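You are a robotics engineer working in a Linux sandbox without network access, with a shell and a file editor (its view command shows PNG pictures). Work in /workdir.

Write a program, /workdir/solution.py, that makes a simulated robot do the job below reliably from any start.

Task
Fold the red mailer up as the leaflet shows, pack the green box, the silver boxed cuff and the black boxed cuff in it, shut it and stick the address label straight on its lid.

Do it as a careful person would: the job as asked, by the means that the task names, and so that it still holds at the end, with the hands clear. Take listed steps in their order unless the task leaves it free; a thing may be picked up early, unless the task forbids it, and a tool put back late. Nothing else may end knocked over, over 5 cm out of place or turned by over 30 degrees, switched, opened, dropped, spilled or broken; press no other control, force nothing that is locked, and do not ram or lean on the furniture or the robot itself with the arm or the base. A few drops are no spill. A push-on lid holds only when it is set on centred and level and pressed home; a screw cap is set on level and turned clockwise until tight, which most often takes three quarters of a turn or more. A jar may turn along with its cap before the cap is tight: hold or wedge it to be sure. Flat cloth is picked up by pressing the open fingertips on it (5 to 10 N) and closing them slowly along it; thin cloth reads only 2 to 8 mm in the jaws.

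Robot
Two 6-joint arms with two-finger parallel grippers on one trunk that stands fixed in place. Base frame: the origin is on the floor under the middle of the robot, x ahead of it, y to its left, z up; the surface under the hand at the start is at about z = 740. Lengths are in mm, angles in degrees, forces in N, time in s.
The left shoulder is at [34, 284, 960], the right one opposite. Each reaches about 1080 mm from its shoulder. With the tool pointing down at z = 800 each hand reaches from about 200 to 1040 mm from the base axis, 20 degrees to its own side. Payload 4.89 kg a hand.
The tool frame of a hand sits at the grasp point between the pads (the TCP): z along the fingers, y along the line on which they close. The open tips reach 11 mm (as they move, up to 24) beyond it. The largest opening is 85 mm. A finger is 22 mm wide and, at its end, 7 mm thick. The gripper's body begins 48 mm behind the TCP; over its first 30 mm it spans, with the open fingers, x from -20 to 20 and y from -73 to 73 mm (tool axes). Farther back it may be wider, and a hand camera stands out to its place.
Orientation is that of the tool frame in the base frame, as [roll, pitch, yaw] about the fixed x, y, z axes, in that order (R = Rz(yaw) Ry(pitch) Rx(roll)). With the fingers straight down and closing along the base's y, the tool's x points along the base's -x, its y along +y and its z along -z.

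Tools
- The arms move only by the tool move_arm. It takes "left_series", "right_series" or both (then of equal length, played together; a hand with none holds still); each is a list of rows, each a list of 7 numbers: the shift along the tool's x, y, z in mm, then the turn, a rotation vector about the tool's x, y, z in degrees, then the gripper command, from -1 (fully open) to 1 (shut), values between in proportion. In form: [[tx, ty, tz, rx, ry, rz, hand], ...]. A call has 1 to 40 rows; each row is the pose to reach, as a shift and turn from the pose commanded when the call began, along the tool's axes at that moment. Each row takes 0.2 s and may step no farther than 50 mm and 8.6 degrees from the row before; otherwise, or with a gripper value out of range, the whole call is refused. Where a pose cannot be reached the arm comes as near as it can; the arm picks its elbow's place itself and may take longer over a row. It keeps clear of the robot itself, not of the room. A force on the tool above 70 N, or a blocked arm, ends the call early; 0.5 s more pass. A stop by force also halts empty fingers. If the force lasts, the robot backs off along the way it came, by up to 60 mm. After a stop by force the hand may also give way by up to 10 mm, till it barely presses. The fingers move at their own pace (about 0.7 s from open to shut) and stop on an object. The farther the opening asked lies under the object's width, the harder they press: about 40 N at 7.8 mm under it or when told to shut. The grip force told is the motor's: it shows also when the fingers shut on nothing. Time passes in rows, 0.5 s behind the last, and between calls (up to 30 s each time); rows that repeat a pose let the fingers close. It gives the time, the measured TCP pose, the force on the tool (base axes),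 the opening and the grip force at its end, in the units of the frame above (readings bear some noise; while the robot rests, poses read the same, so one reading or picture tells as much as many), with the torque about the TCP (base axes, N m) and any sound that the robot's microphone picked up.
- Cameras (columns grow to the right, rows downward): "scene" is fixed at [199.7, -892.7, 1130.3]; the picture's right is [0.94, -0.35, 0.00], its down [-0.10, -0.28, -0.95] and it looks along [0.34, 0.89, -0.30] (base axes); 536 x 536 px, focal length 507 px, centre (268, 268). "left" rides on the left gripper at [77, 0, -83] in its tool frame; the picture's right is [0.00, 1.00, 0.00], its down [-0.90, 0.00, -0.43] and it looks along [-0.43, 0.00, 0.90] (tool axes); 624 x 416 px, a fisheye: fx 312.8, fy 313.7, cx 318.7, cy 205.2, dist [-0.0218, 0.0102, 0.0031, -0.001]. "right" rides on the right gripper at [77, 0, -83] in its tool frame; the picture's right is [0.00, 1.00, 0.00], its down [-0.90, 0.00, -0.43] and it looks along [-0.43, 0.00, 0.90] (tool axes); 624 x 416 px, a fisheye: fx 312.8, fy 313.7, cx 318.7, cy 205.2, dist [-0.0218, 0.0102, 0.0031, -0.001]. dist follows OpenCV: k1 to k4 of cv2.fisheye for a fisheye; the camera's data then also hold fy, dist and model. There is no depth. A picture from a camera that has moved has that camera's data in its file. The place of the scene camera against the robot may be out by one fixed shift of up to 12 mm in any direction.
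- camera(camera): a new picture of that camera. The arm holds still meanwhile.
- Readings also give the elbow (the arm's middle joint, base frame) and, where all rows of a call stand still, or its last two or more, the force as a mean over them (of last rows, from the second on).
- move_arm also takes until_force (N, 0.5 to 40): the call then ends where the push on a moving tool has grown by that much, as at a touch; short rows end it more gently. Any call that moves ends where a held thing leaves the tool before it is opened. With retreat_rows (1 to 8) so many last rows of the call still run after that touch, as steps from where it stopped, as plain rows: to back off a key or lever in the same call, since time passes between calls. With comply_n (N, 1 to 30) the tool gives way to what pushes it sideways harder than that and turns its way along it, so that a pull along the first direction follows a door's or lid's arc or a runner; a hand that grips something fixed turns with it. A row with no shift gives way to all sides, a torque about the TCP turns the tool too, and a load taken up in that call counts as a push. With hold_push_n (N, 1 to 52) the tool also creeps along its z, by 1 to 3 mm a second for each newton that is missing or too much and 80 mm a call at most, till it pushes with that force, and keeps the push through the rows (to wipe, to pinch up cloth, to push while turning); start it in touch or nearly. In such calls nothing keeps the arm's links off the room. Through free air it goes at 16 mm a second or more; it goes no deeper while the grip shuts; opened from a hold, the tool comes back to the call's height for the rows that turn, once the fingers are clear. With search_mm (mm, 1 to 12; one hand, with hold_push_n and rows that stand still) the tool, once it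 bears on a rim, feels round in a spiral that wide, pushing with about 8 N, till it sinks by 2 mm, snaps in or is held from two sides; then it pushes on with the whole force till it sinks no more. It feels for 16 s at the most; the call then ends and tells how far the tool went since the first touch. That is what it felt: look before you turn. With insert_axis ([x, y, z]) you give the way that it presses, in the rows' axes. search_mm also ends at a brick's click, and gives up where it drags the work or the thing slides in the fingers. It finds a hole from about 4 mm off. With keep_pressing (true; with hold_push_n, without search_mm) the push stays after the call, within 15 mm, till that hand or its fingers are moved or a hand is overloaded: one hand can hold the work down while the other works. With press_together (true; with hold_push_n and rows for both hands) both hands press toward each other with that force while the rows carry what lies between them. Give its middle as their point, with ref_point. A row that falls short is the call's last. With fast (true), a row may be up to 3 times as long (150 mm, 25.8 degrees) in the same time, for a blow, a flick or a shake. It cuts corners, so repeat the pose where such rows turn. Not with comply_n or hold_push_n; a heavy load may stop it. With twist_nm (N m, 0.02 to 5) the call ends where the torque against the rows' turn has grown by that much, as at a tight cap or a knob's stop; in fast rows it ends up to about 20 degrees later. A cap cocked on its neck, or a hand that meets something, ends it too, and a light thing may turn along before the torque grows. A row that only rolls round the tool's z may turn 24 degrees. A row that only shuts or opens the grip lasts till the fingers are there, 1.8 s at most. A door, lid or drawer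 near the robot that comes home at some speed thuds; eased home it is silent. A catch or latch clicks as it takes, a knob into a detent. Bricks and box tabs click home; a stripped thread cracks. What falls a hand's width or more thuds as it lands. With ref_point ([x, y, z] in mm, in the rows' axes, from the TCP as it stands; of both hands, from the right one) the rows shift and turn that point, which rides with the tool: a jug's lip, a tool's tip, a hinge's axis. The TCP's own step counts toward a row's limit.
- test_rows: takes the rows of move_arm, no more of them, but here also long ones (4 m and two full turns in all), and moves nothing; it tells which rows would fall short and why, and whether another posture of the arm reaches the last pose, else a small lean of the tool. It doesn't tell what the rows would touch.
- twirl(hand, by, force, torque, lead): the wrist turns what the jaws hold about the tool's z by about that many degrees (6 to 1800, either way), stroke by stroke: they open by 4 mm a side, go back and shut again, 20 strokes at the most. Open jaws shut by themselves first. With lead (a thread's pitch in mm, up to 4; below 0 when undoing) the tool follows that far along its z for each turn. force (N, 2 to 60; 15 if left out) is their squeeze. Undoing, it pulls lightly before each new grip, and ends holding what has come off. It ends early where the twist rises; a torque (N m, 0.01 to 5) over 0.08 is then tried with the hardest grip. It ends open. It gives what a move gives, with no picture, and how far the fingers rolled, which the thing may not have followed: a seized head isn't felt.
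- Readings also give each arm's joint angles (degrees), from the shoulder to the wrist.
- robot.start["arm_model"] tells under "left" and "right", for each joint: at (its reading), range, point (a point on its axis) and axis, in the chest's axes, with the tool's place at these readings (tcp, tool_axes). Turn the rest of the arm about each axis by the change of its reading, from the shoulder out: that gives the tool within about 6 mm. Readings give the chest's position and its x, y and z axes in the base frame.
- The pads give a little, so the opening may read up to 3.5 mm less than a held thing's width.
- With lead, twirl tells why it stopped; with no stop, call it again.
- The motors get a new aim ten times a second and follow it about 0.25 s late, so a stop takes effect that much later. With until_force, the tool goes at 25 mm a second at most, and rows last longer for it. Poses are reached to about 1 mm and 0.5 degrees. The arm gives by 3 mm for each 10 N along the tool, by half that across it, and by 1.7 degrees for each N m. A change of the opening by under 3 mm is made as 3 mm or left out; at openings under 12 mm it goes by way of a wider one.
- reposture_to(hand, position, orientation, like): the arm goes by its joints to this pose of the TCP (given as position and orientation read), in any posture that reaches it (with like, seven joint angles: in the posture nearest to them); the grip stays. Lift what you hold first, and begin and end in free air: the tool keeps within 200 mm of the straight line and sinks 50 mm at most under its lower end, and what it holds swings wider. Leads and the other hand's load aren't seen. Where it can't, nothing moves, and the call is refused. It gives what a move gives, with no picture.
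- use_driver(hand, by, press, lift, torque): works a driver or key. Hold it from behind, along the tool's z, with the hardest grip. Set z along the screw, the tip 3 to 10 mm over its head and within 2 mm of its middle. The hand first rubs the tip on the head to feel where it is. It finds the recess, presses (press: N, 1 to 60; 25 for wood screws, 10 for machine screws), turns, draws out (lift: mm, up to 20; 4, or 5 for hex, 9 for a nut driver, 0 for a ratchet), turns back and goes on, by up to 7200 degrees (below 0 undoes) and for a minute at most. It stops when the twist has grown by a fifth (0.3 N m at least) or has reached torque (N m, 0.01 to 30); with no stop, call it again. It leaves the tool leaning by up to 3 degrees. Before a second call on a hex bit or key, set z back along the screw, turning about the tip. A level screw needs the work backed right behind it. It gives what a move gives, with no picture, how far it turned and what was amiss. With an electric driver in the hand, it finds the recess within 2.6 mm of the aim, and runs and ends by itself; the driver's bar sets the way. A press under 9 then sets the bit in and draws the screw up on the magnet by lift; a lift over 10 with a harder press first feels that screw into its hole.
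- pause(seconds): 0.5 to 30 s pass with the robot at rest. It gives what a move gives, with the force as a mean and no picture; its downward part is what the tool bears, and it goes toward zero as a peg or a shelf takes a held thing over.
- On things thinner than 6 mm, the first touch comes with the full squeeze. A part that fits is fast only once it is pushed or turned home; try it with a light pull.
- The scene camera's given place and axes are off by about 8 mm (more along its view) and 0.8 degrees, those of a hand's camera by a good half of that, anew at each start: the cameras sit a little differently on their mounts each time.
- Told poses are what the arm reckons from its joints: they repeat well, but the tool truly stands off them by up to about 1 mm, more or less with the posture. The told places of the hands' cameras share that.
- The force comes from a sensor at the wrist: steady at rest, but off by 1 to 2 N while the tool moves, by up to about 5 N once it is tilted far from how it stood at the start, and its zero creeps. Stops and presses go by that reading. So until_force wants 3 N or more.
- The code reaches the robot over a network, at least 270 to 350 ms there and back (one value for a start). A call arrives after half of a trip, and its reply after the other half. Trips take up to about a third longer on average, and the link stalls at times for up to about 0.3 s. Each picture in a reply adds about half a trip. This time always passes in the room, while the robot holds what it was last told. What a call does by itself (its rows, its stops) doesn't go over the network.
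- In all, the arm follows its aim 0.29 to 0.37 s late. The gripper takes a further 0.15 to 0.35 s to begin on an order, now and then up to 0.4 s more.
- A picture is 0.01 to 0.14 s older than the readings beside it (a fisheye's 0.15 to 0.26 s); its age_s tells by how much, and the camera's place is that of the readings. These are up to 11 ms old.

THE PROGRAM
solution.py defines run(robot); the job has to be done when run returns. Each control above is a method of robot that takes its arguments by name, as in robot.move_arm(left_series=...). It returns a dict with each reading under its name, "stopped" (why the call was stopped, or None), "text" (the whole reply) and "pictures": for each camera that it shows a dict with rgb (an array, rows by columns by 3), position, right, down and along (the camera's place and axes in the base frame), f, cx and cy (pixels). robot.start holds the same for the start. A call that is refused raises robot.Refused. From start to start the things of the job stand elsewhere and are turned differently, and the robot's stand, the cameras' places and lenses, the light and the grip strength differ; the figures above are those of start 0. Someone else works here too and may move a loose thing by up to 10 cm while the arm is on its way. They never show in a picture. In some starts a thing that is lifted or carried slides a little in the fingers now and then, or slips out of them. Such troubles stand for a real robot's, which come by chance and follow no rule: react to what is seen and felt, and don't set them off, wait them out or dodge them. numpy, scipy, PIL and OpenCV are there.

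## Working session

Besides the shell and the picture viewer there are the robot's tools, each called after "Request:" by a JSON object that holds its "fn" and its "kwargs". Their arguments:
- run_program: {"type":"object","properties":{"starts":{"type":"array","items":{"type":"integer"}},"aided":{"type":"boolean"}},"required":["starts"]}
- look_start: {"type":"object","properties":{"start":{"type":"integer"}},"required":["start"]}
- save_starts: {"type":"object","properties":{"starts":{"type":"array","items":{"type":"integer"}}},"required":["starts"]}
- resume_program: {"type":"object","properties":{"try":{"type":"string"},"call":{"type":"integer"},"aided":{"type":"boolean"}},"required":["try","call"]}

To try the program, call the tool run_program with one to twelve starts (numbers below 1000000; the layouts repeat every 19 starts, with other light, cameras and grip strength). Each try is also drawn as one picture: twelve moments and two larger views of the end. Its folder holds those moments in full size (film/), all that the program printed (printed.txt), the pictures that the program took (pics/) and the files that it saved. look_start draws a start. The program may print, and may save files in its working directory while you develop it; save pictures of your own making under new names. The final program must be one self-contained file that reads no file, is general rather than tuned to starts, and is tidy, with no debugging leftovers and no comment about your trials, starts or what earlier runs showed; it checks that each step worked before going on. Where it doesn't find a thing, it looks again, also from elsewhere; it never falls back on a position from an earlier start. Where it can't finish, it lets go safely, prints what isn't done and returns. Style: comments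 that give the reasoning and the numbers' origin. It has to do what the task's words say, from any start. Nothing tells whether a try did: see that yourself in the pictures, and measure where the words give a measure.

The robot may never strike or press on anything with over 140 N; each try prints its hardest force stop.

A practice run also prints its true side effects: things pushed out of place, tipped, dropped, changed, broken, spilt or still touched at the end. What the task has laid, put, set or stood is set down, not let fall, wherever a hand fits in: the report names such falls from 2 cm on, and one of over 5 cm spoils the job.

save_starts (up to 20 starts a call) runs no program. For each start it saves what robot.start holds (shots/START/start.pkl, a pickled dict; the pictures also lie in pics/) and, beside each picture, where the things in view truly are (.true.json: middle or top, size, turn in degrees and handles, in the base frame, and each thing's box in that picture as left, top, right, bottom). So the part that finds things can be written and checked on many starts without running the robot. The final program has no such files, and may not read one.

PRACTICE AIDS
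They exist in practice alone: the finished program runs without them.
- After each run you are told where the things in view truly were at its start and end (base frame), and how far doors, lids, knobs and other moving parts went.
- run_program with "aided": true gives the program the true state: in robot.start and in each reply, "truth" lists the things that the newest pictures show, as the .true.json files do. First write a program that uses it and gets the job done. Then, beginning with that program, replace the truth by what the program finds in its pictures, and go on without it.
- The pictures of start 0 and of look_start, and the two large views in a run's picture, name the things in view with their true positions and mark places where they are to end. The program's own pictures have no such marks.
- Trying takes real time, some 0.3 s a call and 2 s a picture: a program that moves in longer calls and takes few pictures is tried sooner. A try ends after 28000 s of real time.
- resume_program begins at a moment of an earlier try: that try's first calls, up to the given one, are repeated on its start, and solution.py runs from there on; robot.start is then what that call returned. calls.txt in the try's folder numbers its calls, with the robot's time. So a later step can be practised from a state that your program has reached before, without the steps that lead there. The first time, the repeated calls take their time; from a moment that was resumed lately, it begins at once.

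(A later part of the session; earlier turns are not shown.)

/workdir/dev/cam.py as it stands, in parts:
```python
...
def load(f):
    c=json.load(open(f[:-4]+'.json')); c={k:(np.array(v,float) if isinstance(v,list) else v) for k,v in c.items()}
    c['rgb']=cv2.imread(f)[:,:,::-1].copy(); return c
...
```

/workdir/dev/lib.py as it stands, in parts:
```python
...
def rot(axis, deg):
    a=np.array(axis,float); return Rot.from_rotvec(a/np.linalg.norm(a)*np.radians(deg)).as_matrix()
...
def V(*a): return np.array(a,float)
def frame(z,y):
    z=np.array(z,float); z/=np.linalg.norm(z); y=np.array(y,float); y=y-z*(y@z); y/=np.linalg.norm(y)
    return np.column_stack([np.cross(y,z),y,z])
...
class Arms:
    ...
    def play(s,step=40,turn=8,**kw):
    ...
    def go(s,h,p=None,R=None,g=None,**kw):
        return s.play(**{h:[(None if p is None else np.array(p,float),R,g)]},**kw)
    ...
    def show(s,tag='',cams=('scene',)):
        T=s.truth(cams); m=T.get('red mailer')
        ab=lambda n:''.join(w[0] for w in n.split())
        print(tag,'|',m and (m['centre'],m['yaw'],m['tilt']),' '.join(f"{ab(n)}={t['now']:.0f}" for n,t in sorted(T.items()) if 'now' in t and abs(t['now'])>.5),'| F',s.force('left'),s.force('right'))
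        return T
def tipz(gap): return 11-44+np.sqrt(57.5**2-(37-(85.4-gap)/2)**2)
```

Request:
{"fn": "resume_program", "kwargs": {"try": "015_start0", "call": 50, "aided": true}}

```text
start 0: the program ran to its end; ended at 140 s after 20 calls; force stops 0; side effects: po mailer is still touched; picture: runs/016_start0/film.png
truly, at the start (base frame, mm): red mailer middle [531.0, -30.0, 741.0], turned -89.0 degrees; green box middle [397.0, 284.0, 751.0], turned -23.0 degrees; red mailer inside top [535.0, -30.0, 743.0], turned -89.0 degrees; boxed cuff middle [547.0, -377.0, 774.0], turned 65.0 degrees; boxed cuff middle [730.0, -280.0, 774.0], turned -57.0 degrees; address label middle [614.0, 282.0, 815.0], turned -61.0 degrees; red mailer right inner wall middle [537.0, -268.0, 741.0], turned to 0.0 degrees (shut 90.0, open 0.0); label feeder middle [643.0, 298.0, 777.0], turned -61.0 degrees; red mailer right wall top middle [536.0, -226.0, 741.0], turned to 0.0 degrees (shut 90.0, open 0.0); red mailer left back ear middle [632.0, 113.0, 741.0], turned to 0.0 degrees (shut 90.0, open 0.0); red mailer right outer wall middle [535.0, -183.0, 741.0], turned to -0.0 degrees (shut 90.0, open 0.0); red mailer left lid wing middle [738.0, 107.0, 741.0], turned to 0.0 degrees (shut 90.0, open 0.0); red mailer left wall top middle [526.0, 166.0, 741.0], turned to 0.0 degrees (shut 90.0, open 0.0); red mailer left inner wall middle [525.0, 208.0, 741.0], turned to 0.0 degrees (shut 90.0, open 0.0); red mailer right front ear middle [430.0, -173.0, 741.0], turned to -0.0 degrees (shut 90.0, open 0.0); red mailer left outer wall middle [527.0, 123.0, 741.0], turned to -0.0 degrees (shut 90.0, open 0.0)
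truly, at the end (base frame, mm): red mailer middle [543.0, -31.0, 741.0], turned -87.0 degrees; red mailer inside top [547.0, -31.0, 743.0], turned -87.0 degrees; boxed cuff middle [547.0, -377.0, 774.0], turned 65.0 degrees; boxed cuff middle [730.0, -280.0, 774.0], turned -57.0 degrees; address label middle [614.0, 282.0, 815.0], turned -61.0 degrees; red mailer front wall middle [477.0, -34.0, 781.0], turned to 90.0 degrees (shut 90.0, open 0.0); red mailer left back ear middle [641.0, 114.0, 742.0], turned to 0.4 degrees (shut 90.0, open 0.0); red mailer left outer wall middle [536.0, 122.0, 742.0], turned to 0.3 degrees (shut 90.0, open 0.0); red mailer back wall middle [649.0, -26.0, 742.0], turned to 0.0 degrees (shut 90.0, open 0.0); red mailer right front ear middle [464.0, -169.0, 780.0], turned to -38.7 degrees (shut 90.0, open 0.0); red mailer left front ear middle [451.0, 98.0, 780.0], turned to -38.7 degrees (shut 90.0, open 0.0); red mailer left inner wall middle [532.0, 207.0, 742.0], turned to -0.0 degrees (shut 90.0, open 0.0); red mailer left lid wing middle [747.0, 111.0, 742.0], turned to 0.1 degrees (shut 90.0, open 0.0); red mailer lid middle [753.0, -21.0, 742.0], turned to -0.0 degrees (shut 90.0, open 0.0); red mailer right outer wall middle [551.0, -184.0, 742.0], turned to 0.2 degrees (shut 90.0, open 0.0); red mailer right wall top middle [553.0, -227.0, 742.0], turned to 0.0 degrees (shut 90.0, open 0.0)
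truly, parts that move: red mailer right inner wall turns from 90 (shut) to 0 (open) degrees: 0 at the start, 0 to 0 on the way, -0 at the end; red mailer right wall top turns from 90 (shut) to 0 (open) degrees: 0 at the start, 0 to 0 on the way, 0 at the end; red mailer left back ear turns from 90 (shut) to 0 (open) degrees: 0 at the start, 0 to 0.4 on the way, 0.4 at the end; red mailer right outer wall turns from 90 (shut) to 0 (open) degrees: -0 at the start, -0 to 0.2 on the way, 0.2 at the end; red mailer left lid wing turns from 90 (shut) to 0 (open) degrees: 0 at the start, 0 to 0.1 on the way, 0.1 at the end; red mailer left wall top turns from 90 (shut) to 0 (open) degrees: 0 at the start, 0 to 0 on the way, 0 at the end; red mailer left inner wall turns from 90 (shut) to 0 (open) degrees: 0 at the start, 0 to 0 on the way, -0 at the end; red mailer right front ear turns from 90 (shut) to 0 (open) degrees: -0 at the start, -77.9 to -0 on the way, -38.7 at the end
rest | ([539.0, -30.0, 741.0], -89.0, 0) fw=70 | F [ 4.3  3.1 14.8] [ 1.6 -1.  -1.2]
at 145 | ([540.0, -31.0, 741.0], -88.0, 0) fw=140 lfe=-9 rfe=-9 | F [-0.1  1.7 11.4] [-4.8 -0.8  4.8]
   back | ([540.0, -31.0, 741.0], -88.0, 0) fw=77 lfe=-1 rfe=-1 | F [ 1.   0.4 10.6] [ 1.7 -1.  -0.8]
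at 160 | ([542.0, -31.0, 741.0], -88.0, 0) fw=150 lfe=-34 rfe=-34 | F [ 2.7  2.5 10.6] [-10.2  -1.   19.6]
   back | ([542.0, -31.0, 741.0], -88.0, 0) fw=83 lfe=-19 rfe=-19 | F [ 1.1  2.7 12.5] [ 1.8 -1.  -0.8]
at 175 | ([543.0, -31.0, 741.0], -87.0, 0) fw=162 lfe=-78 rfe=-78 | F [ 1.   4.1 12.3] [-7.3  0.7 25.6]
   back | ([543.0, -31.0, 741.0], -87.0, 0) fw=90 lfe=-39 rfe=-39 | F [ 0.7  4.6 12.3] [ 1.8 -0.9 -0.6]
later | ([543.0, -31.0, 741.0], -87.0, 0) fw=90 lfe=-39 rfe=-39 | F [ 0.7  4.6 12.3] [ 1.8 -0.9 -0.6]
```

```bash
cd /workdir; tail -3 runs/016_start0/calls.txt; cat dev/lib.py > solution.py; cat >> solution.py <<'E'
def run(robot):
    A=Arms(robot)
    M=rot(Z,3); o=V(543,-31,740)
    W=lambda x,y,z:o+M@V(x,y,z)
    H=V(-66.5,-110,0)
    def cfg(phi,r=40,back=0,extra=0,z=58):
        t=np.radians(phi/2); b=V(np.cos(t),np.sin(t),0); u=V(np.sin(t),-np.cos(t),0)
        gap=min(85,2*(r*np.cos(t)+1.5*np.sin(t))+extra)
        c=H+b*(r*np.sin(t)-11-1.5*np.cos(t)-back)+Z*(z+tipz(gap))
        return (o+M@c,M@frame(-Z,-u),gap)
    A.go('right',A.cmd['right'][0]+V(-30,0,60))
    A.play(right=[cfg(0,back=35,z=110),cfg(0,back=35),cfg(0)])
    A.show('0',('right',))
    for top,wait in ((120,0),(120,30),(150,0),(180,0)):
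        A.play(right=[cfg(p) for p in np.arange(30,top+1,10)]+[(None,)]*3); A.show(f'at {top}',('right',)); print(A.last['right_finger_gap'],A.last['right_finger_force'])
        if wait: robot.pause(seconds=wait)
        A.play(right=[cfg(p) for p in np.arange(top,29,-15)]+[(None,)]*2); A.show('   back',('right',))
E
```

```text
68 118.0 s camera
69 138.9 s pause
70 139.3 s camera
```

Request:
{"fn": "resume_program", "kwargs": {"try": "016_start0", "call": 68, "aided": true}}

```text
start 0: the program ran to its end; ended at 188 s after 20 calls; force stops 0; side effects: po mailer is still touched; po mailer right front ear is still touched; picture: runs/017_start0/film.png
truly, at the start (base frame, mm): red mailer middle [531.0, -30.0, 741.0], turned -89.0 degrees; green box middle [397.0, 284.0, 751.0], turned -23.0 degrees; red mailer inside top [535.0, -30.0, 743.0], turned -89.0 degrees; boxed cuff middle [547.0, -377.0, 774.0], turned 65.0 degrees; boxed cuff middle [730.0, -280.0, 774.0], turned -57.0 degrees; address label middle [614.0, 282.0, 815.0], turned -61.0 degrees; red mailer right inner wall middle [537.0, -268.0, 741.0], turned to 0.0 degrees (shut 90.0, open 0.0); label feeder middle [643.0, 298.0, 777.0], turned -61.0 degrees; red mailer right wall top middle [536.0, -226.0, 741.0], turned to 0.0 degrees (shut 90.0, open 0.0); red mailer left back ear middle [632.0, 113.0, 741.0], turned to 0.0 degrees (shut 90.0, open 0.0); red mailer right outer wall middle [535.0, -183.0, 741.0], turned to -0.0 degrees (shut 90.0, open 0.0); red mailer left lid wing middle [738.0, 107.0, 741.0], turned to 0.0 degrees (shut 90.0, open 0.0); red mailer left wall top middle [526.0, 166.0, 741.0], turned to 0.0 degrees (shut 90.0, open 0.0); red mailer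 left inner wall middle [525.0, 208.0, 741.0], turned to 0.0 degrees (shut 90.0, open 0.0); red mailer right front ear middle [430.0, -173.0, 741.0], turned to -0.0 degrees (shut 90.0, open 0.0); red mailer left outer wall middle [527.0, 123.0, 741.0], turned to -0.0 degrees (shut 90.0, open 0.0)
truly, at the end (base frame, mm): red mailer middle [545.0, -31.0, 741.0], turned -86.0 degrees; green box middle [397.0, 284.0, 751.0], turned -23.0 degrees; red mailer inside top [549.0, -31.0, 743.0], turned -86.0 degrees; boxed cuff middle [547.0, -377.0, 774.0], turned 65.0 degrees; boxed cuff middle [730.0, -280.0, 774.0], turned -57.0 degrees; address label middle [614.0, 282.0, 815.0], turned -61.0 degrees; red mailer right front ear middle [499.0, -175.0, 778.0], turned to 2.3 degrees (shut 90.0, open 0.0); red mailer left back ear middle [641.0, 115.0, 742.0], turned to 0.7 degrees (shut 90.0, open 0.0); red mailer left outer wall middle [536.0, 121.0, 742.0], turned to 0.3 degrees (shut 90.0, open 0.0); red mailer right outer wall middle [555.0, -184.0, 741.0], turned to -0.0 degrees (shut 90.0, open 0.0); red mailer back wall middle [651.0, -25.0, 741.0], turned to -0.0 degrees (shut 90.0, open 0.0); red mailer front wall middle [489.0, -35.0, 779.0], turned to 105.3 degrees (shut 90.0, open 0.0); red mailer right wall top middle [557.0, -227.0, 742.0], turned to 1.0 degrees (shut 90.0, open 0.0); red mailer left front ear middle [463.0, 97.0, 783.0], turned to -38.2 degrees (shut 90.0, open 0.0); red mailer left inner wall middle [530.0, 206.0, 742.0], turned to -0.0 degrees (shut 90.0, open 0.0); red mailer right inner wall middle [560.0, -269.0, 742.0], turned to 0.1 degrees (shut 90.0, open 0.0)
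truly, parts that move: red mailer right inner wall turns from 90 (shut) to 0 (open) degrees: 0 at the start, 0 to 0.1 on the way, 0.1 at the end; red mailer right wall top turns from 90 (shut) to 0 (open) degrees: 0 at the start, 0 to 1.1 on the way, 1 at the end; red mailer left back ear turns from 90 (shut) to 0 (open) degrees: 0 at the start, 0 to 0.7 on the way, 0.7 at the end; red mailer right outer wall turns from 90 (shut) to 0 (open) degrees: -0 at the start, -0 to 0.2 on the way, -0 at the end; red mailer left lid wing turns from 90 (shut) to 0 (open) degrees: 0 at the start, 0 to 0.7 on the way, 0.6 at the end; red mailer left wall top turns from 90 (shut) to 0 (open) degrees: 0 at the start, 0 to 0 on the way, -0 at the end; red mailer left inner wall turns from 90 (shut) to 0 (open) degrees: 0 at the start, 0 to 0 on the way, -0 at the end; red mailer right front ear turns from 90 (shut) to 0 (open) degrees: -0 at the start, -77.9 to 2.7 on the way, 2.3 at the end
0 | ([543.0, -30.0, 742.0], -88.0, 0) fw=102 lfe=-39 rfe=-14 | F [ 0.9  6.  12.3] [-0.4  0.2 -0.2]
at 120 | ([544.0, -30.0, 741.0], -87.0, 0) fw=126 lfe=-38 llw=1 rfe=-8 rwt=1 | F [ 1.1  5.9 12.3] [-0.4 -0.4  0.5]
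42.9 0.1
   back | ([545.0, -31.0, 741.0], -87.0, 0) fw=106 lbe=1 lfe=-38 rfe=3 rwt=1 | F [ 1.3  5.  12.1] [ 0.2 -0.2  0.3]
at 120 | ([545.0, -31.0, 742.0], -87.0, 0) fw=124 lfe=-38 llw=1 rfe=-8 rwt=1 | F [ 1.4  4.8 12.5] [-1.  -0.9  0.3]
42.9 0.0
   back | ([545.0, -31.0, 741.0], -87.0, 0) fw=106 lbe=1 lfe=-38 rfe=2 rwt=1 | F [ 0.9  4.  12.4] [-0.1  0.   0.6]
at 150 | ([545.0, -31.0, 742.0], -87.0, 0) fw=115 lbe=1 lfe=-38 rfe=-8 rwt=1 | F [ 1.2  3.8 12.5] [-1.3 -0.3 -0.4]
23.5 0.0
   back | ([545.0, -31.0, 741.0], -87.0, 0) fw=106 lbe=1 lfe=-38 rfe=2 rwt=1 | F [ 1.1  3.7 12.4] [-0.2 -0.6  0.5]
at 180 | ([545.0, -31.0, 741.0], -86.0, 0) fw=101 lfe=-38 llw=1 rfe=-8 rwt=1 | F [ 0.9  3.6 12.5] [-0.1 -0.2  0.2]
2.4 0.0
   back | ([545.0, -31.0, 741.0], -86.0, 0) fw=105 lbe=1 lfe=-38 rfe=2 rwt=1 | F [ 1.   3.6 12.6] [-0.2 -0.1  0.2]
```

```bash
cd /workdir; ls; ls dev runs; cat dev/lib.py; cat dev/cam.py; cat dev/tile.py
```

```text
dev
pics
runs
shots
solution.py
start0
tmp
dev:
base0.py
cam.py
lib.py
tile.py

runs:
002_start0
003_start0
004_start0
005_start0
006_start0
007_start0
008_start0
009_start0
010_start0
011_start0
012_start0
013_start0
014_start0
015_start0
016_start0
017_start0
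import numpy as np, cv2, pickle, json
from scipy.spatial.transform import Rotation as Rot
np.set_printoptions(precision=1,suppress=True,linewidth=200)
def rpy(o): return Rot.from_euler('xyz', o, degrees=True).as_matrix()
def rot(axis, deg):
    a=np.array(axis,float); return Rot.from_rotvec(a/np.linalg.norm(a)*np.radians(deg)).as_matrix()
X,Y,Z=np.eye(3)
DOWN=np.diag([-1.,1.,-1.])
def V(*a): return np.array(a,float)
def frame(z,y):
    z=np.array(z,float); z/=np.linalg.norm(z); y=np.array(y,float); y=y-z*(y@z); y/=np.linalg.norm(y)
    return np.column_stack([np.cross(y,z),y,z])
def gcmd(gap): return float(np.clip(1-2*gap/85,-1,1))
class Arms:
    def __init__(s,robot):
        s.r=robot; s.last=robot.start; s.cmd={}; s.gap={}
        for h in ('left','right'):
            s.cmd[h]=s.pose(h); g=s.last[h+'_finger_gap']; s.gap[h]=0 if g<4 else min(85,g)
    def pose(s,h): return np.array(s.last[h+'_position'],float), rpy(s.last[h+'_orientation'])
    def force(s,h): return np.array(s.last[h+'_force'],float)
    def play(s,step=40,turn=8,**kw):
        W={h:kw.pop(h) for h in ('left','right') if h in kw}
        n=max(len(w) for w in W.values())
        cur={h:(*s.cmd[h],s.gap[h]) for h in W}; rows={h:[] for h in W}
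        for i in range(n):
            nxt={}; m=1
            for h in W:
                w=W[h][min(i,len(W[h])-1)]; w=tuple(w)+(None,)*(3-len(w))
                nxt[h]=tuple(c if v is None else v for c,v in zip(cur[h],w))
                m=max(m,np.ceil(np.linalg.norm(nxt[h][0]-cur[h][0])/step-1e-6),np.ceil(np.degrees(Rot.from_matrix(cur[h][1].T@nxt[h][1]).magnitude())/turn-1e-6))
            for h in W:
                (p0,R0,g0),(p1,R1,g1)=cur[h],nxt[h]; rv=Rot.from_matrix(R0.T@R1).as_rotvec()
                for k in range(1,int(m)+1):
                    rows[h].append((p0+(p1-p0)*k/m,R0@Rot.from_rotvec(rv*k/m).as_matrix(),g0+(g1-g0)*k/m))
            cur=nxt
        N=len(next(iter(rows.values())))
        for a in range(0,N,40):
            args={}
            for h in W:
                p0,R0=s.cmd[h]
                args[h+'_series']=[[*map(float,R0.T@(p-p0)),*map(float,Rot.from_matrix(R0.T@R).as_rotvec(degrees=True)),gcmd(g)] for p,R,g in rows[h][a:a+40]]
            s.last=s.r.move_arm(**args,**kw)
            for h in W:
                p,R,g=rows[h][a:a+40][-1]; s.gap[h]=g
                s.cmd[h]=s.pose(h) if s.last['stopped'] or 'hold_push_n' in kw else (p,R)
            if s.last['stopped']:
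                if 'as much as was asked' not in s.last['stopped']: raise RuntimeError(s.last['stopped'])
                break
        return s.last
    def go(s,h,p=None,R=None,g=None,**kw):
        return s.play(**{h:[(None if p is None else np.array(p,float),R,g)]},**kw)
    def truth(s,cams=('scene',)):
        T={}
        for c in cams:
            for t in s.r.camera(camera=c).get('truth',[]): T[t['name'].replace('red mailer ','')]=t
        return T
    def show(s,tag='',cams=('scene',)):
        T=s.truth(cams); m=T.get('red mailer')
        ab=lambda n:''.join(w[0] for w in n.split())
        print(tag,'|',m and (m['centre'],m['yaw'],m['tilt']),' '.join(f"{ab(n)}={t['now']:.0f}" for n,t in sorted(T.items()) if 'now' in t and abs(t['now'])>.5),'| F',s.force('left'),s.force('right'))
        return T
def tipz(gap): return 11-44+np.sqrt(57.5**2-(37-(85.4-gap)/2)**2)
import numpy as np, cv2, json
def load(f):
    c=json.load(open(f[:-4]+'.json')); c={k:(np.array(v,float) if isinstance(v,list) else v) for k,v in c.items()}
    c['rgb']=cv2.imread(f)[:,:,::-1].copy(); return c
def project(c,P):
    d=np.asarray(P,float)-c['position']; x=d@c['right']; y=d@c['down']; z=d@c['along']
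    if c.get('model')=='fisheye':
        r=np.hypot(x,y)+1e-9; t=np.arctan2(r,z); k=c['dist']; t2=t*t
        td=t*(1+t2*(k[0]+t2*(k[1]+t2*(k[2]+t2*k[3]))))
        return np.stack([c['cx']+c['f']*td*x/r,c['cy']+c['fy']*td*y/r],-1)
    return np.stack([c['cx']+c['f']*x/z,c['cy']+c['f']*y/z],-1)
def ray(c,uv):
    uv=np.asarray(uv,float); x=(uv[...,0]-c['cx'])/c['f']; y=(uv[...,1]-c['cy'])/c.get('fy',c['f'])
    if c.get('model')=='fisheye':
        td=np.hypot(x,y)+1e-9; t=td.copy(); k=c['dist']
        for _ in range(8):
            t2=t*t; t=td/(1+t2*(k[0]+t2*(k[1]+t2*(k[2]+t2*k[3]))))
        x,y,z=x/td*np.sin(t),y/td*np.sin(t),np.cos(t)
    else: z=np.ones_like(x)
    return x[...,None]*c['right']+y[...,None]*c['down']+z[...,None]*c['along']
def onz(c,uv,z):
    d=ray(c,uv); return c['position']+d*((z-c['position'][2])/d[...,2])[...,None]
def rectify(c,o,ex,ey,xr,yr,res):
    xs=np.arange(xr[0],xr[1],res); ys=np.arange(yr[0],yr[1],res)
    P=np.array(o,float)+xs[None,:,None]*np.array(ex,float)+ys[:,None,None]*np.array(ey,float)
    uv=project(c,P).astype(np.float32)
    return cv2.remap(c['rgb'],uv[...,0],uv[...,1],cv2.INTER_CUBIC)
import sys,cv2,numpy as np
# usage: tile.py out ncols scale files...
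out,nc,sc=sys.argv[1],int(sys.argv[2]),float(sys.argv[3])
ims=[]
for f in sys.argv[4:]:
    im=cv2.imread(f); im=cv2.resize(im,None,fx=sc,fy=sc,interpolation=cv2.INTER_CUBIC if sc>1 else cv2.INTER_AREA)
    cv2.putText(im,f.split('/')[-1],(4,14),0,0.45,(0,255,255),1); ims.append(im)
H=max(i.shape[0] for i in ims); W=max(i.shape[1] for i in ims)
nr=(len(ims)+nc-1)//nc; T=np.zeros((nr*H,nc*W,3),np.uint8)
for k,im in enumerate(ims): T[k//nc*H:k//nc*H+im.shape[0],k%nc*W:k%nc*W+im.shape[1]]=im
cv2.imwrite(out,T)
```

```bash
cd /workdir; sed -n '/^def run/,$p' solution.py; cat shots/0/pics/*scene*.true.json | head -c 5000
```

```text
def run(robot):
    A=Arms(robot)
    M=rot(Z,3); o=V(543,-31,740)
    W=lambda x,y,z:o+M@V(x,y,z)
    H=V(-66.5,-110,0)
    def cfg(phi,r=40,back=0,extra=0,z=58):
        t=np.radians(phi/2); b=V(np.cos(t),np.sin(t),0); u=V(np.sin(t),-np.cos(t),0)
        gap=min(85,2*(r*np.cos(t)+1.5*np.sin(t))+extra)
        c=H+b*(r*np.sin(t)-11-1.5*np.cos(t)-back)+Z*(z+tipz(gap))
        return (o+M@c,M@frame(-Z,-u),gap)
    A.go('right',A.cmd['right'][0]+V(-30,0,60))
    A.play(right=[cfg(0,back=35,z=110),cfg(0,back=35),cfg(0)])
    A.show('0',('right',))
    for top,wait in ((120,0),(120,30),(150,0),(180,0)):
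        A.play(right=[cfg(p) for p in np.arange(30,top+1,10)]+[(None,)]*3); A.show(f'at {top}',('right',)); print(A.last['right_finger_gap'],A.last['right_finger_force'])
        if wait: robot.pause(seconds=wait)
        A.play(right=[cfg(p) for p in np.arange(top,29,-15)]+[(None,)]*2); A.show('   back',('right',))
{"time_s": 0.0, "things": [{"name": "red mailer", "centre": [531.0, -30.0, 741.0], "size": [226.0, 133.0, 3.0], "yaw": -89.0, "tilt": 0, "foot_top_z": [740.0, 743.0], "box": [225, 292, 331, 345]}, {"name": "green box", "centre": [397.0, 284.0, 751.0], "size": [55.0, 40.0, 22.0], "yaw": -23.0, "tilt": 0, "foot_top_z": [740.0, 762.0], "box": [164, 265, 189, 279]}, {"name": "red mailer inside", "top": [535.0, -30.0, 743.0], "size": [182.0, 106.0], "yaw": -89.0}, {"name": "boxed cuff", "centre": [547.0, -377.0, 774.0], "size": [84.0, 58.0, 68.0], "yaw": 65.0, "tilt": 0, "foot_top_z": [740.0, 807.0], "box": [351, 348, 404, 425]}, {"name": "boxed cuff", "centre": [730.0, -280.0, 774.0], "size": [84.0, 58.0, 68.0], "yaw": -57.0, "tilt": 0, "foot_top_z": [740.0, 807.0], "box": [407, 307, 473, 368]}, {"name": "address label", "centre": [614.0, 282.0, 815.0], "size": [100.0, 100.0, 0.0], "yaw": -61.0, "tilt": 0, "foot_top_z": [814.0, 816.0], "box": [233, 232, 288, 247]}, {"name": "red mailer right inner wall", "centre": [537.0, -268.0, 741.0], "handles": [[538.0, -299.0, 741.0]], "moves": "turns", "axis": [-1.0, -0.03, 0.0], "pivot": [536.0, -229.0, 741.0], "now": 0.0, "shut_open": [90.0, 0.0], "box": [285, 352, 366, 391]}, {"name": "label feeder", "centre": [643.0, 298.0, 777.0], "size": [120.0, 118.0, 75.0], "yaw": -61.0, "tilt": 0, "foot_top_z": [740.0, 815.0], "box": [239, 230, 300, 273]}, {"name": "red mailer right wall top", "centre": [536.0, -226.0, 741.0], "moves":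 "turns", "axis": [-1.0, -0.03, 0.0], "pivot": [536.0, -222.0, 741.0], "now": 0.0, "shut_open": [90.0, 0.0], "box": [284, 350, 353, 366]}, {"name": "red mailer left back ear", "centre": [632.0, 113.0, 741.0], "handles": [[627.0, 137.0, 741.0]], "moves": "turns", "axis": [1.0, 0.03, 0.0], "pivot": [635.0, 83.0, 741.0], "now": 0.0, "shut_open": [90.0, 0.0], "box": [274, 280, 313, 292]}, {"name": "red mailer right outer wall", "centre": [535.0, -183.0, 741.0], "moves": "turns", "axis": [-1.0, -0.03, 0.0], "pivot": [534.0, -143.0, 741.0], "now": -0.0, "shut_open": [90.0, 0.0], "box": [264, 332, 353, 366]}, {"name": "red mailer left lid wing", "centre": [738.0, 107.0, 741.0], "handles": [[750.0, 140.0, 741.0]], "moves": "turns", "axis": [1.0, 0.03, 0.0], "pivot": [737.0, 78.0, 741.0], "now": 0.0, "shut_open": [90.0, 0.0], "box": [315, 274, 361, 289]}, {"name": "red mailer left wall top", "centre": [526.0, 166.0, 741.0], "moves": "turns", "axis": [1.0, 0.03, 0.0], "pivot": [526.0, 162.0, 741.0], "now": 0.0, "shut_open": [90.0, 0.0], "box": [215, 280, 267, 288]}, {"name": "red mailer left inner wall", "centre": [525.0, 208.0, 741.0], "handles": [[524.0, 239.0, 741.0]], "moves": "turns", "axis": [1.0, 0.03, 0.0], "pivot": [526.0, 169.0, 741.0], "now": 0.0, "shut_open": [90.0, 0.0], "box": [207, 271, 266, 287]}, {"name": "red mailer right front ear", "centre": [430.0, -173.0, 741.0], "handles": [[435.0, -197.0, 741.0]], "moves": "turns", "axis": [-1.0, -0.03, 0.0], "pivot": [427.0, -143.0, 741.0], "now": -0.0, "shut_open": [90.0, 0.0], "box": [221, 344, 274, 367]}, {"name": "red mailer left outer wall", "centre": [527.0, 123.0, 741.0], "moves": "turns", "axis": [1.0, 0.03, 0.0], "pivot": [528.0, 83.0, 741.0], "now": -0.0, "shut_open": [90.0, 0.0], "box": [214, 281, 282, 301]}]}
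```

View /workdir/start0/pics/000_scene.png

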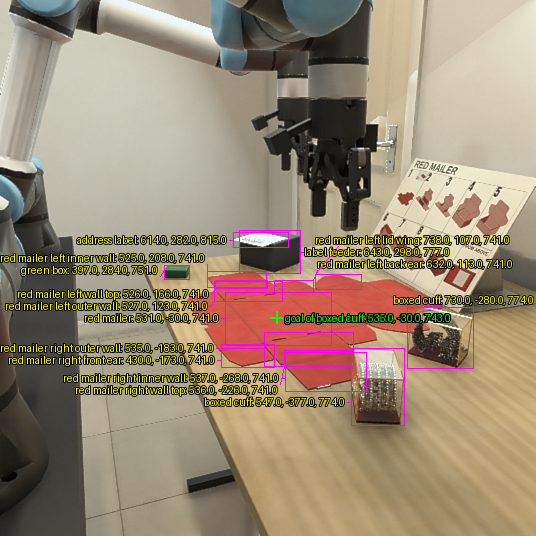

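```bash
cd /workdir; ls tmp pics runs/003_start0/pics; cat runs/017_start0/printed.txt; cat runs/016_start0/printed.txt | tail -30
```

```text
pics:

runs/003_start0/pics:
000_left.json
000_left.png
000_right.json
000_right.png
000_scene.json
000_scene.png
005_right.json
005_right.png
007_right.json
007_right.png
010_right.json
010_right.png
012_right.json
012_right.png
014_right.json
014_right.png
017_right.json
017_right.png
019_right.json
019_right.png
021_right.json
021_right.png
025_left.json
025_left.png
028_left.json
028_left.png

tmp:
a.png
b.png
scenes0.png
scenes1.png
0 | ([543.0, -30.0, 742.0], -88.0, 0) fw=102 lfe=-39 rfe=-14 | F [ 0.9  6.  12.3] [-0.4  0.2 -0.2]
at 120 | ([544.0, -30.0, 741.0], -87.0, 0) fw=126 lfe=-38 llw=1 rfe=-8 rwt=1 | F [ 1.1  5.9 12.3] [-0.4 -0.4  0.5]
42.9 0.1
   back | ([545.0, -31.0, 741.0], -87.0, 0) fw=106 lbe=1 lfe=-38 rfe=3 rwt=1 | F [ 1.3  5.  12.1] [ 0.2 -0.2  0.3]
at 120 | ([545.0, -31.0, 742.0], -87.0, 0) fw=124 lfe=-38 llw=1 rfe=-8 rwt=1 | F [ 1.4  4.8 12.5] [-1.  -0.9  0.3]
42.9 0.0
   back | ([545.0, -31.0, 741.0], -87.0, 0) fw=106 lbe=1 lfe=-38 rfe=2 rwt=1 | F [ 0.9  4.  12.4] [-0.1  0.   0.6]
at 150 | ([545.0, -31.0, 742.0], -87.0, 0) fw=115 lbe=1 lfe=-38 rfe=-8 rwt=1 | F [ 1.2  3.8 12.5] [-1.3 -0.3 -0.4]
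23.5 0.0
   back | ([545.0, -31.0, 741.0], -87.0, 0) fw=106 lbe=1 lfe=-38 rfe=2 rwt=1 | F [ 1.1  3.7 12.4] [-0.2 -0.6  0.5]
at 180 | ([545.0, -31.0, 741.0], -86.0, 0) fw=101 lfe=-38 llw=1 rfe=-8 rwt=1 | F [ 0.9  3.6 12.5] [-0.1 -0.2  0.2]
2.4 0.0
   back | ([545.0, -31.0, 741.0], -86.0, 0) fw=105 lbe=1 lfe=-38 rfe=2 rwt=1 | F [ 1.   3.6 12.6] [-0.2 -0.1  0.2]
rest | ([539.0, -30.0, 741.0], -89.0, 0) fw=70 | F [ 4.3  3.1 14.8] [ 1.6 -1.  -1.2]
at 145 | ([540.0, -31.0, 741.0], -88.0, 0) fw=140 lfe=-9 rfe=-9 | F [-0.1  1.7 11.4] [-4.8 -0.8  4.8]
   back | ([540.0, -31.0, 741.0], -88.0, 0) fw=77 lfe=-1 rfe=-1 | F [ 1.   0.4 10.6] [ 1.7 -1.  -0.8]
at 160 | ([542.0, -31.0, 741.0], -88.0, 0) fw=150 lfe=-34 rfe=-34 | F [ 2.7  2.5 10.6] [-10.2  -1.   19.6]
   back | ([542.0, -31.0, 741.0], -88.0, 0) fw=83 lfe=-19 rfe=-19 | F [ 1.1  2.7 12.5] [ 1.8 -1.  -0.8]
at 175 | ([543.0, -31.0, 741.0], -87.0, 0) fw=162 lfe=-78 rfe=-78 | F [ 1.   4.1 12.3] [-7.3  0.7 25.6]
   back | ([543.0, -31.0, 741.0], -87.0, 0) fw=90 lfe=-39 rfe=-39 | F [ 0.7  4.6 12.3] [ 1.8 -0.9 -0.6]
later | ([543.0, -31.0, 741.0], -87.0, 0) fw=90 lfe=-39 rfe=-39 | F [ 0.7  4.6 12.3] [ 1.8 -0.9 -0.6]
```

View /workdir/runs/017_start0/film.png

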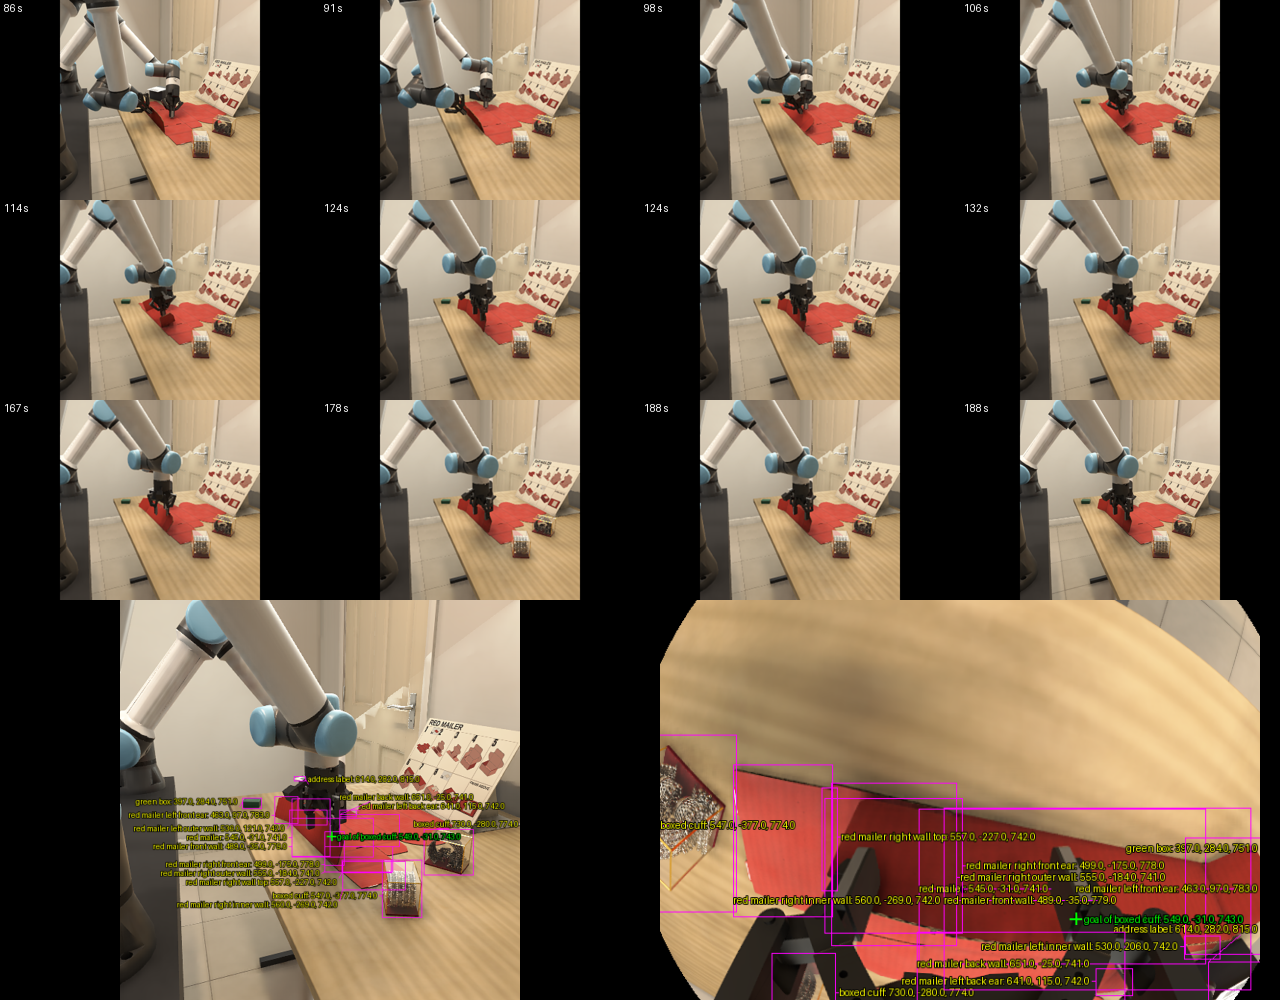

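```bash
cd /workdir; python -c "
import mujoco; print(mujoco.__version__)"; for g in osmesa egl; do MUJOCO_GL=$g timeout 20 python -c "
import mujoco
m=mujoco.MjModel.from_xml_string('<mujoco><worldbody><geom size=\"1\"/></worldbody></mujoco>');r=mujoco.Renderer(m);print('ok')" 2>&1 | tail -1; done; which gcc g++ cc clang; pip list 2>/dev/null | head -40; ls runs/016_start0; cat runs/016_start0/calls.txt | cut -c1-200 | tail -50
python - <<E
import pickle
s=pickle.load(open('shots/0/start.pkl','rb'))
print(s.keys()); print(s['arm_model'])
E
```

```text
3.10.0
AttributeError: 'NoneType' object has no attribute 'glGetError'
AttributeError: 'NoneType' object has no attribute 'eglQueryString'
calls.txt
film
film.png
pics
printed.txt
solution.py
21 32.9 s move_arm
22 33.3 s camera
23 37.4 s move_arm
24 37.8 s camera
25 39.7 s move_arm
26 40.1 s camera
27 42.4 s move_arm
28 42.8 s camera
29 46.4 s move_arm
30 46.8 s camera
31 47.2 s camera
32 48.6 s move_arm
33 49.0 s camera
34 50.5 s move_arm
35 50.9 s camera
36 61.9 s pause
37 62.2 s camera
38 64.3 s move_arm
39 67.3 s move_arm
40 67.6 s camera
41 70.8 s move_arm
42 71.1 s camera
43 74.8 s move_arm
44 75.1 s camera
45 78.2 s move_arm
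46 78.6 s camera
47 82.3 s move_arm
48 82.7 s camera
49 85.8 s move_arm
50 86.1 s camera
51 87.8 s move_arm
52 88.1 s camera
53 89.5 s move_arm
54 91.2 s move_arm
55 92.9 s move_arm
56 94.9 s move_arm
57 98.4 s move_arm
58 98.7 s camera
59 102.2 s move_arm
60 102.5 s camera
61 106.1 s move_arm
62 106.4 s camera
63 109.9 s move_arm
64 110.2 s camera
65 113.7 s move_arm
66 114.0 s camera
67 117.5 s move_arm
68 118.0 s camera
69 138.9 s pause
70 139.3 s camera
dict_keys(['stopped', 'text', 'time_s', 'left_position', 'left_orientation', 'left_force', 'left_ft_torque', 'left_finger_gap', 'left_finger_force', 'left_joint angles', 'left_elbow', 'right_position', 'right_orientation', 'right_force', 'right_ft_torque', 'right_finger_gap', 'right_finger_force', 'right_joint angles', 'right_elbow', 'chest position', 'chest axes', 'pictures', 'arm_model'])
{'left': {'at': [10.78, 21.4, 0.0, 84.79, 106.18, 89.99, 10.81], 'range': [[-170.0, 170.0], [-95.0, 112.0], [0.0, 0.0], [2.0, 164.0], [-66.0, 273.0], [-170.0, 170.0], [-175.0, 175.0]], 'point': [[60.0, 420.0, 0.0], [34.2, 284.4, 0.0], [34.2, 284.4, 0.0], [211.0, 384.1, 395.7], [580.8, 313.7, 286.4], [557.1, 188.9, 286.4], [655.3, 170.2, 186.3]], 'axis': [[0.0, 0.0, -1.0], [0.1871, 0.9823, 0.0], [0.0, 0.0, 0.0], [0.1871, 0.9823, 0.0], [-0.1871, -0.9823, 0.0], [0.9824, -0.1871, -0.0003], [0.0003, 0.0002, 1.0]], 'slides': [False, False, False, False, False, False, False], 'tcp': [655.2, 170.2, 44.3], 'tool_axes': [[-1.0, -0.0005, 0.0003], [-0.0005, 1.0, -0.0002], [-0.0003, -0.0002, -1.0]]}, 'right': {'at': [-1.2, -1.71, 0.0, 113.48, 111.72, 89.96, -1.21], 'range': [[-170.0, 170.0], [-95.0, 112.0], [0.0, 0.0], [2.0, 164.0], [-66.0, 273.0], [-170.0, 170.0], [-175.0, 175.0]], 'point': [[60.0, -420.0, 0.0], [62.9, -282.0, 0.0], [62.9, -282.0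, 0.0], [47.5, -412.7, 424.8], [411.4, -420.4, 279.4], [414.1, -293.4, 279.4], [514.0, -295.4, 179.3]], 'axis': [[0.0, 0.0, 1.0], [0.021, 0.9998, 0.0], [0.0, 0.0, 0.0], [0.021, 0.9998, 0.0], [-0.021, -0.9998, 0.0], [-0.9998, 0.021, 0.0009], [-0.0009, 0.0007, -1.0]], 'slides': [False, False, False, False, False, False, False], 'tcp': [513.8, -295.3, 37.3], 'tool_axes': [[-1.0, -0.0002, 0.0009], [-0.0002, 1.0, 0.0007], [-0.0009, 0.0007, -1.0]]}}which: no gcc in (/usr/local/sbin:/usr/local/bin:/usr/sbin:/usr/bin:/sbin:/bin)
which: no g++ in (/usr/local/sbin:/usr/local/bin:/usr/sbin:/usr/bin:/sbin:/bin)
which: no cc in (/usr/local/sbin:/usr/local/bin:/usr/sbin:/usr/bin:/sbin:/bin)
which: no clang in (/usr/local/sbin:/usr/local/bin:/usr/sbin:/usr/bin:/sbin:/bin)
```

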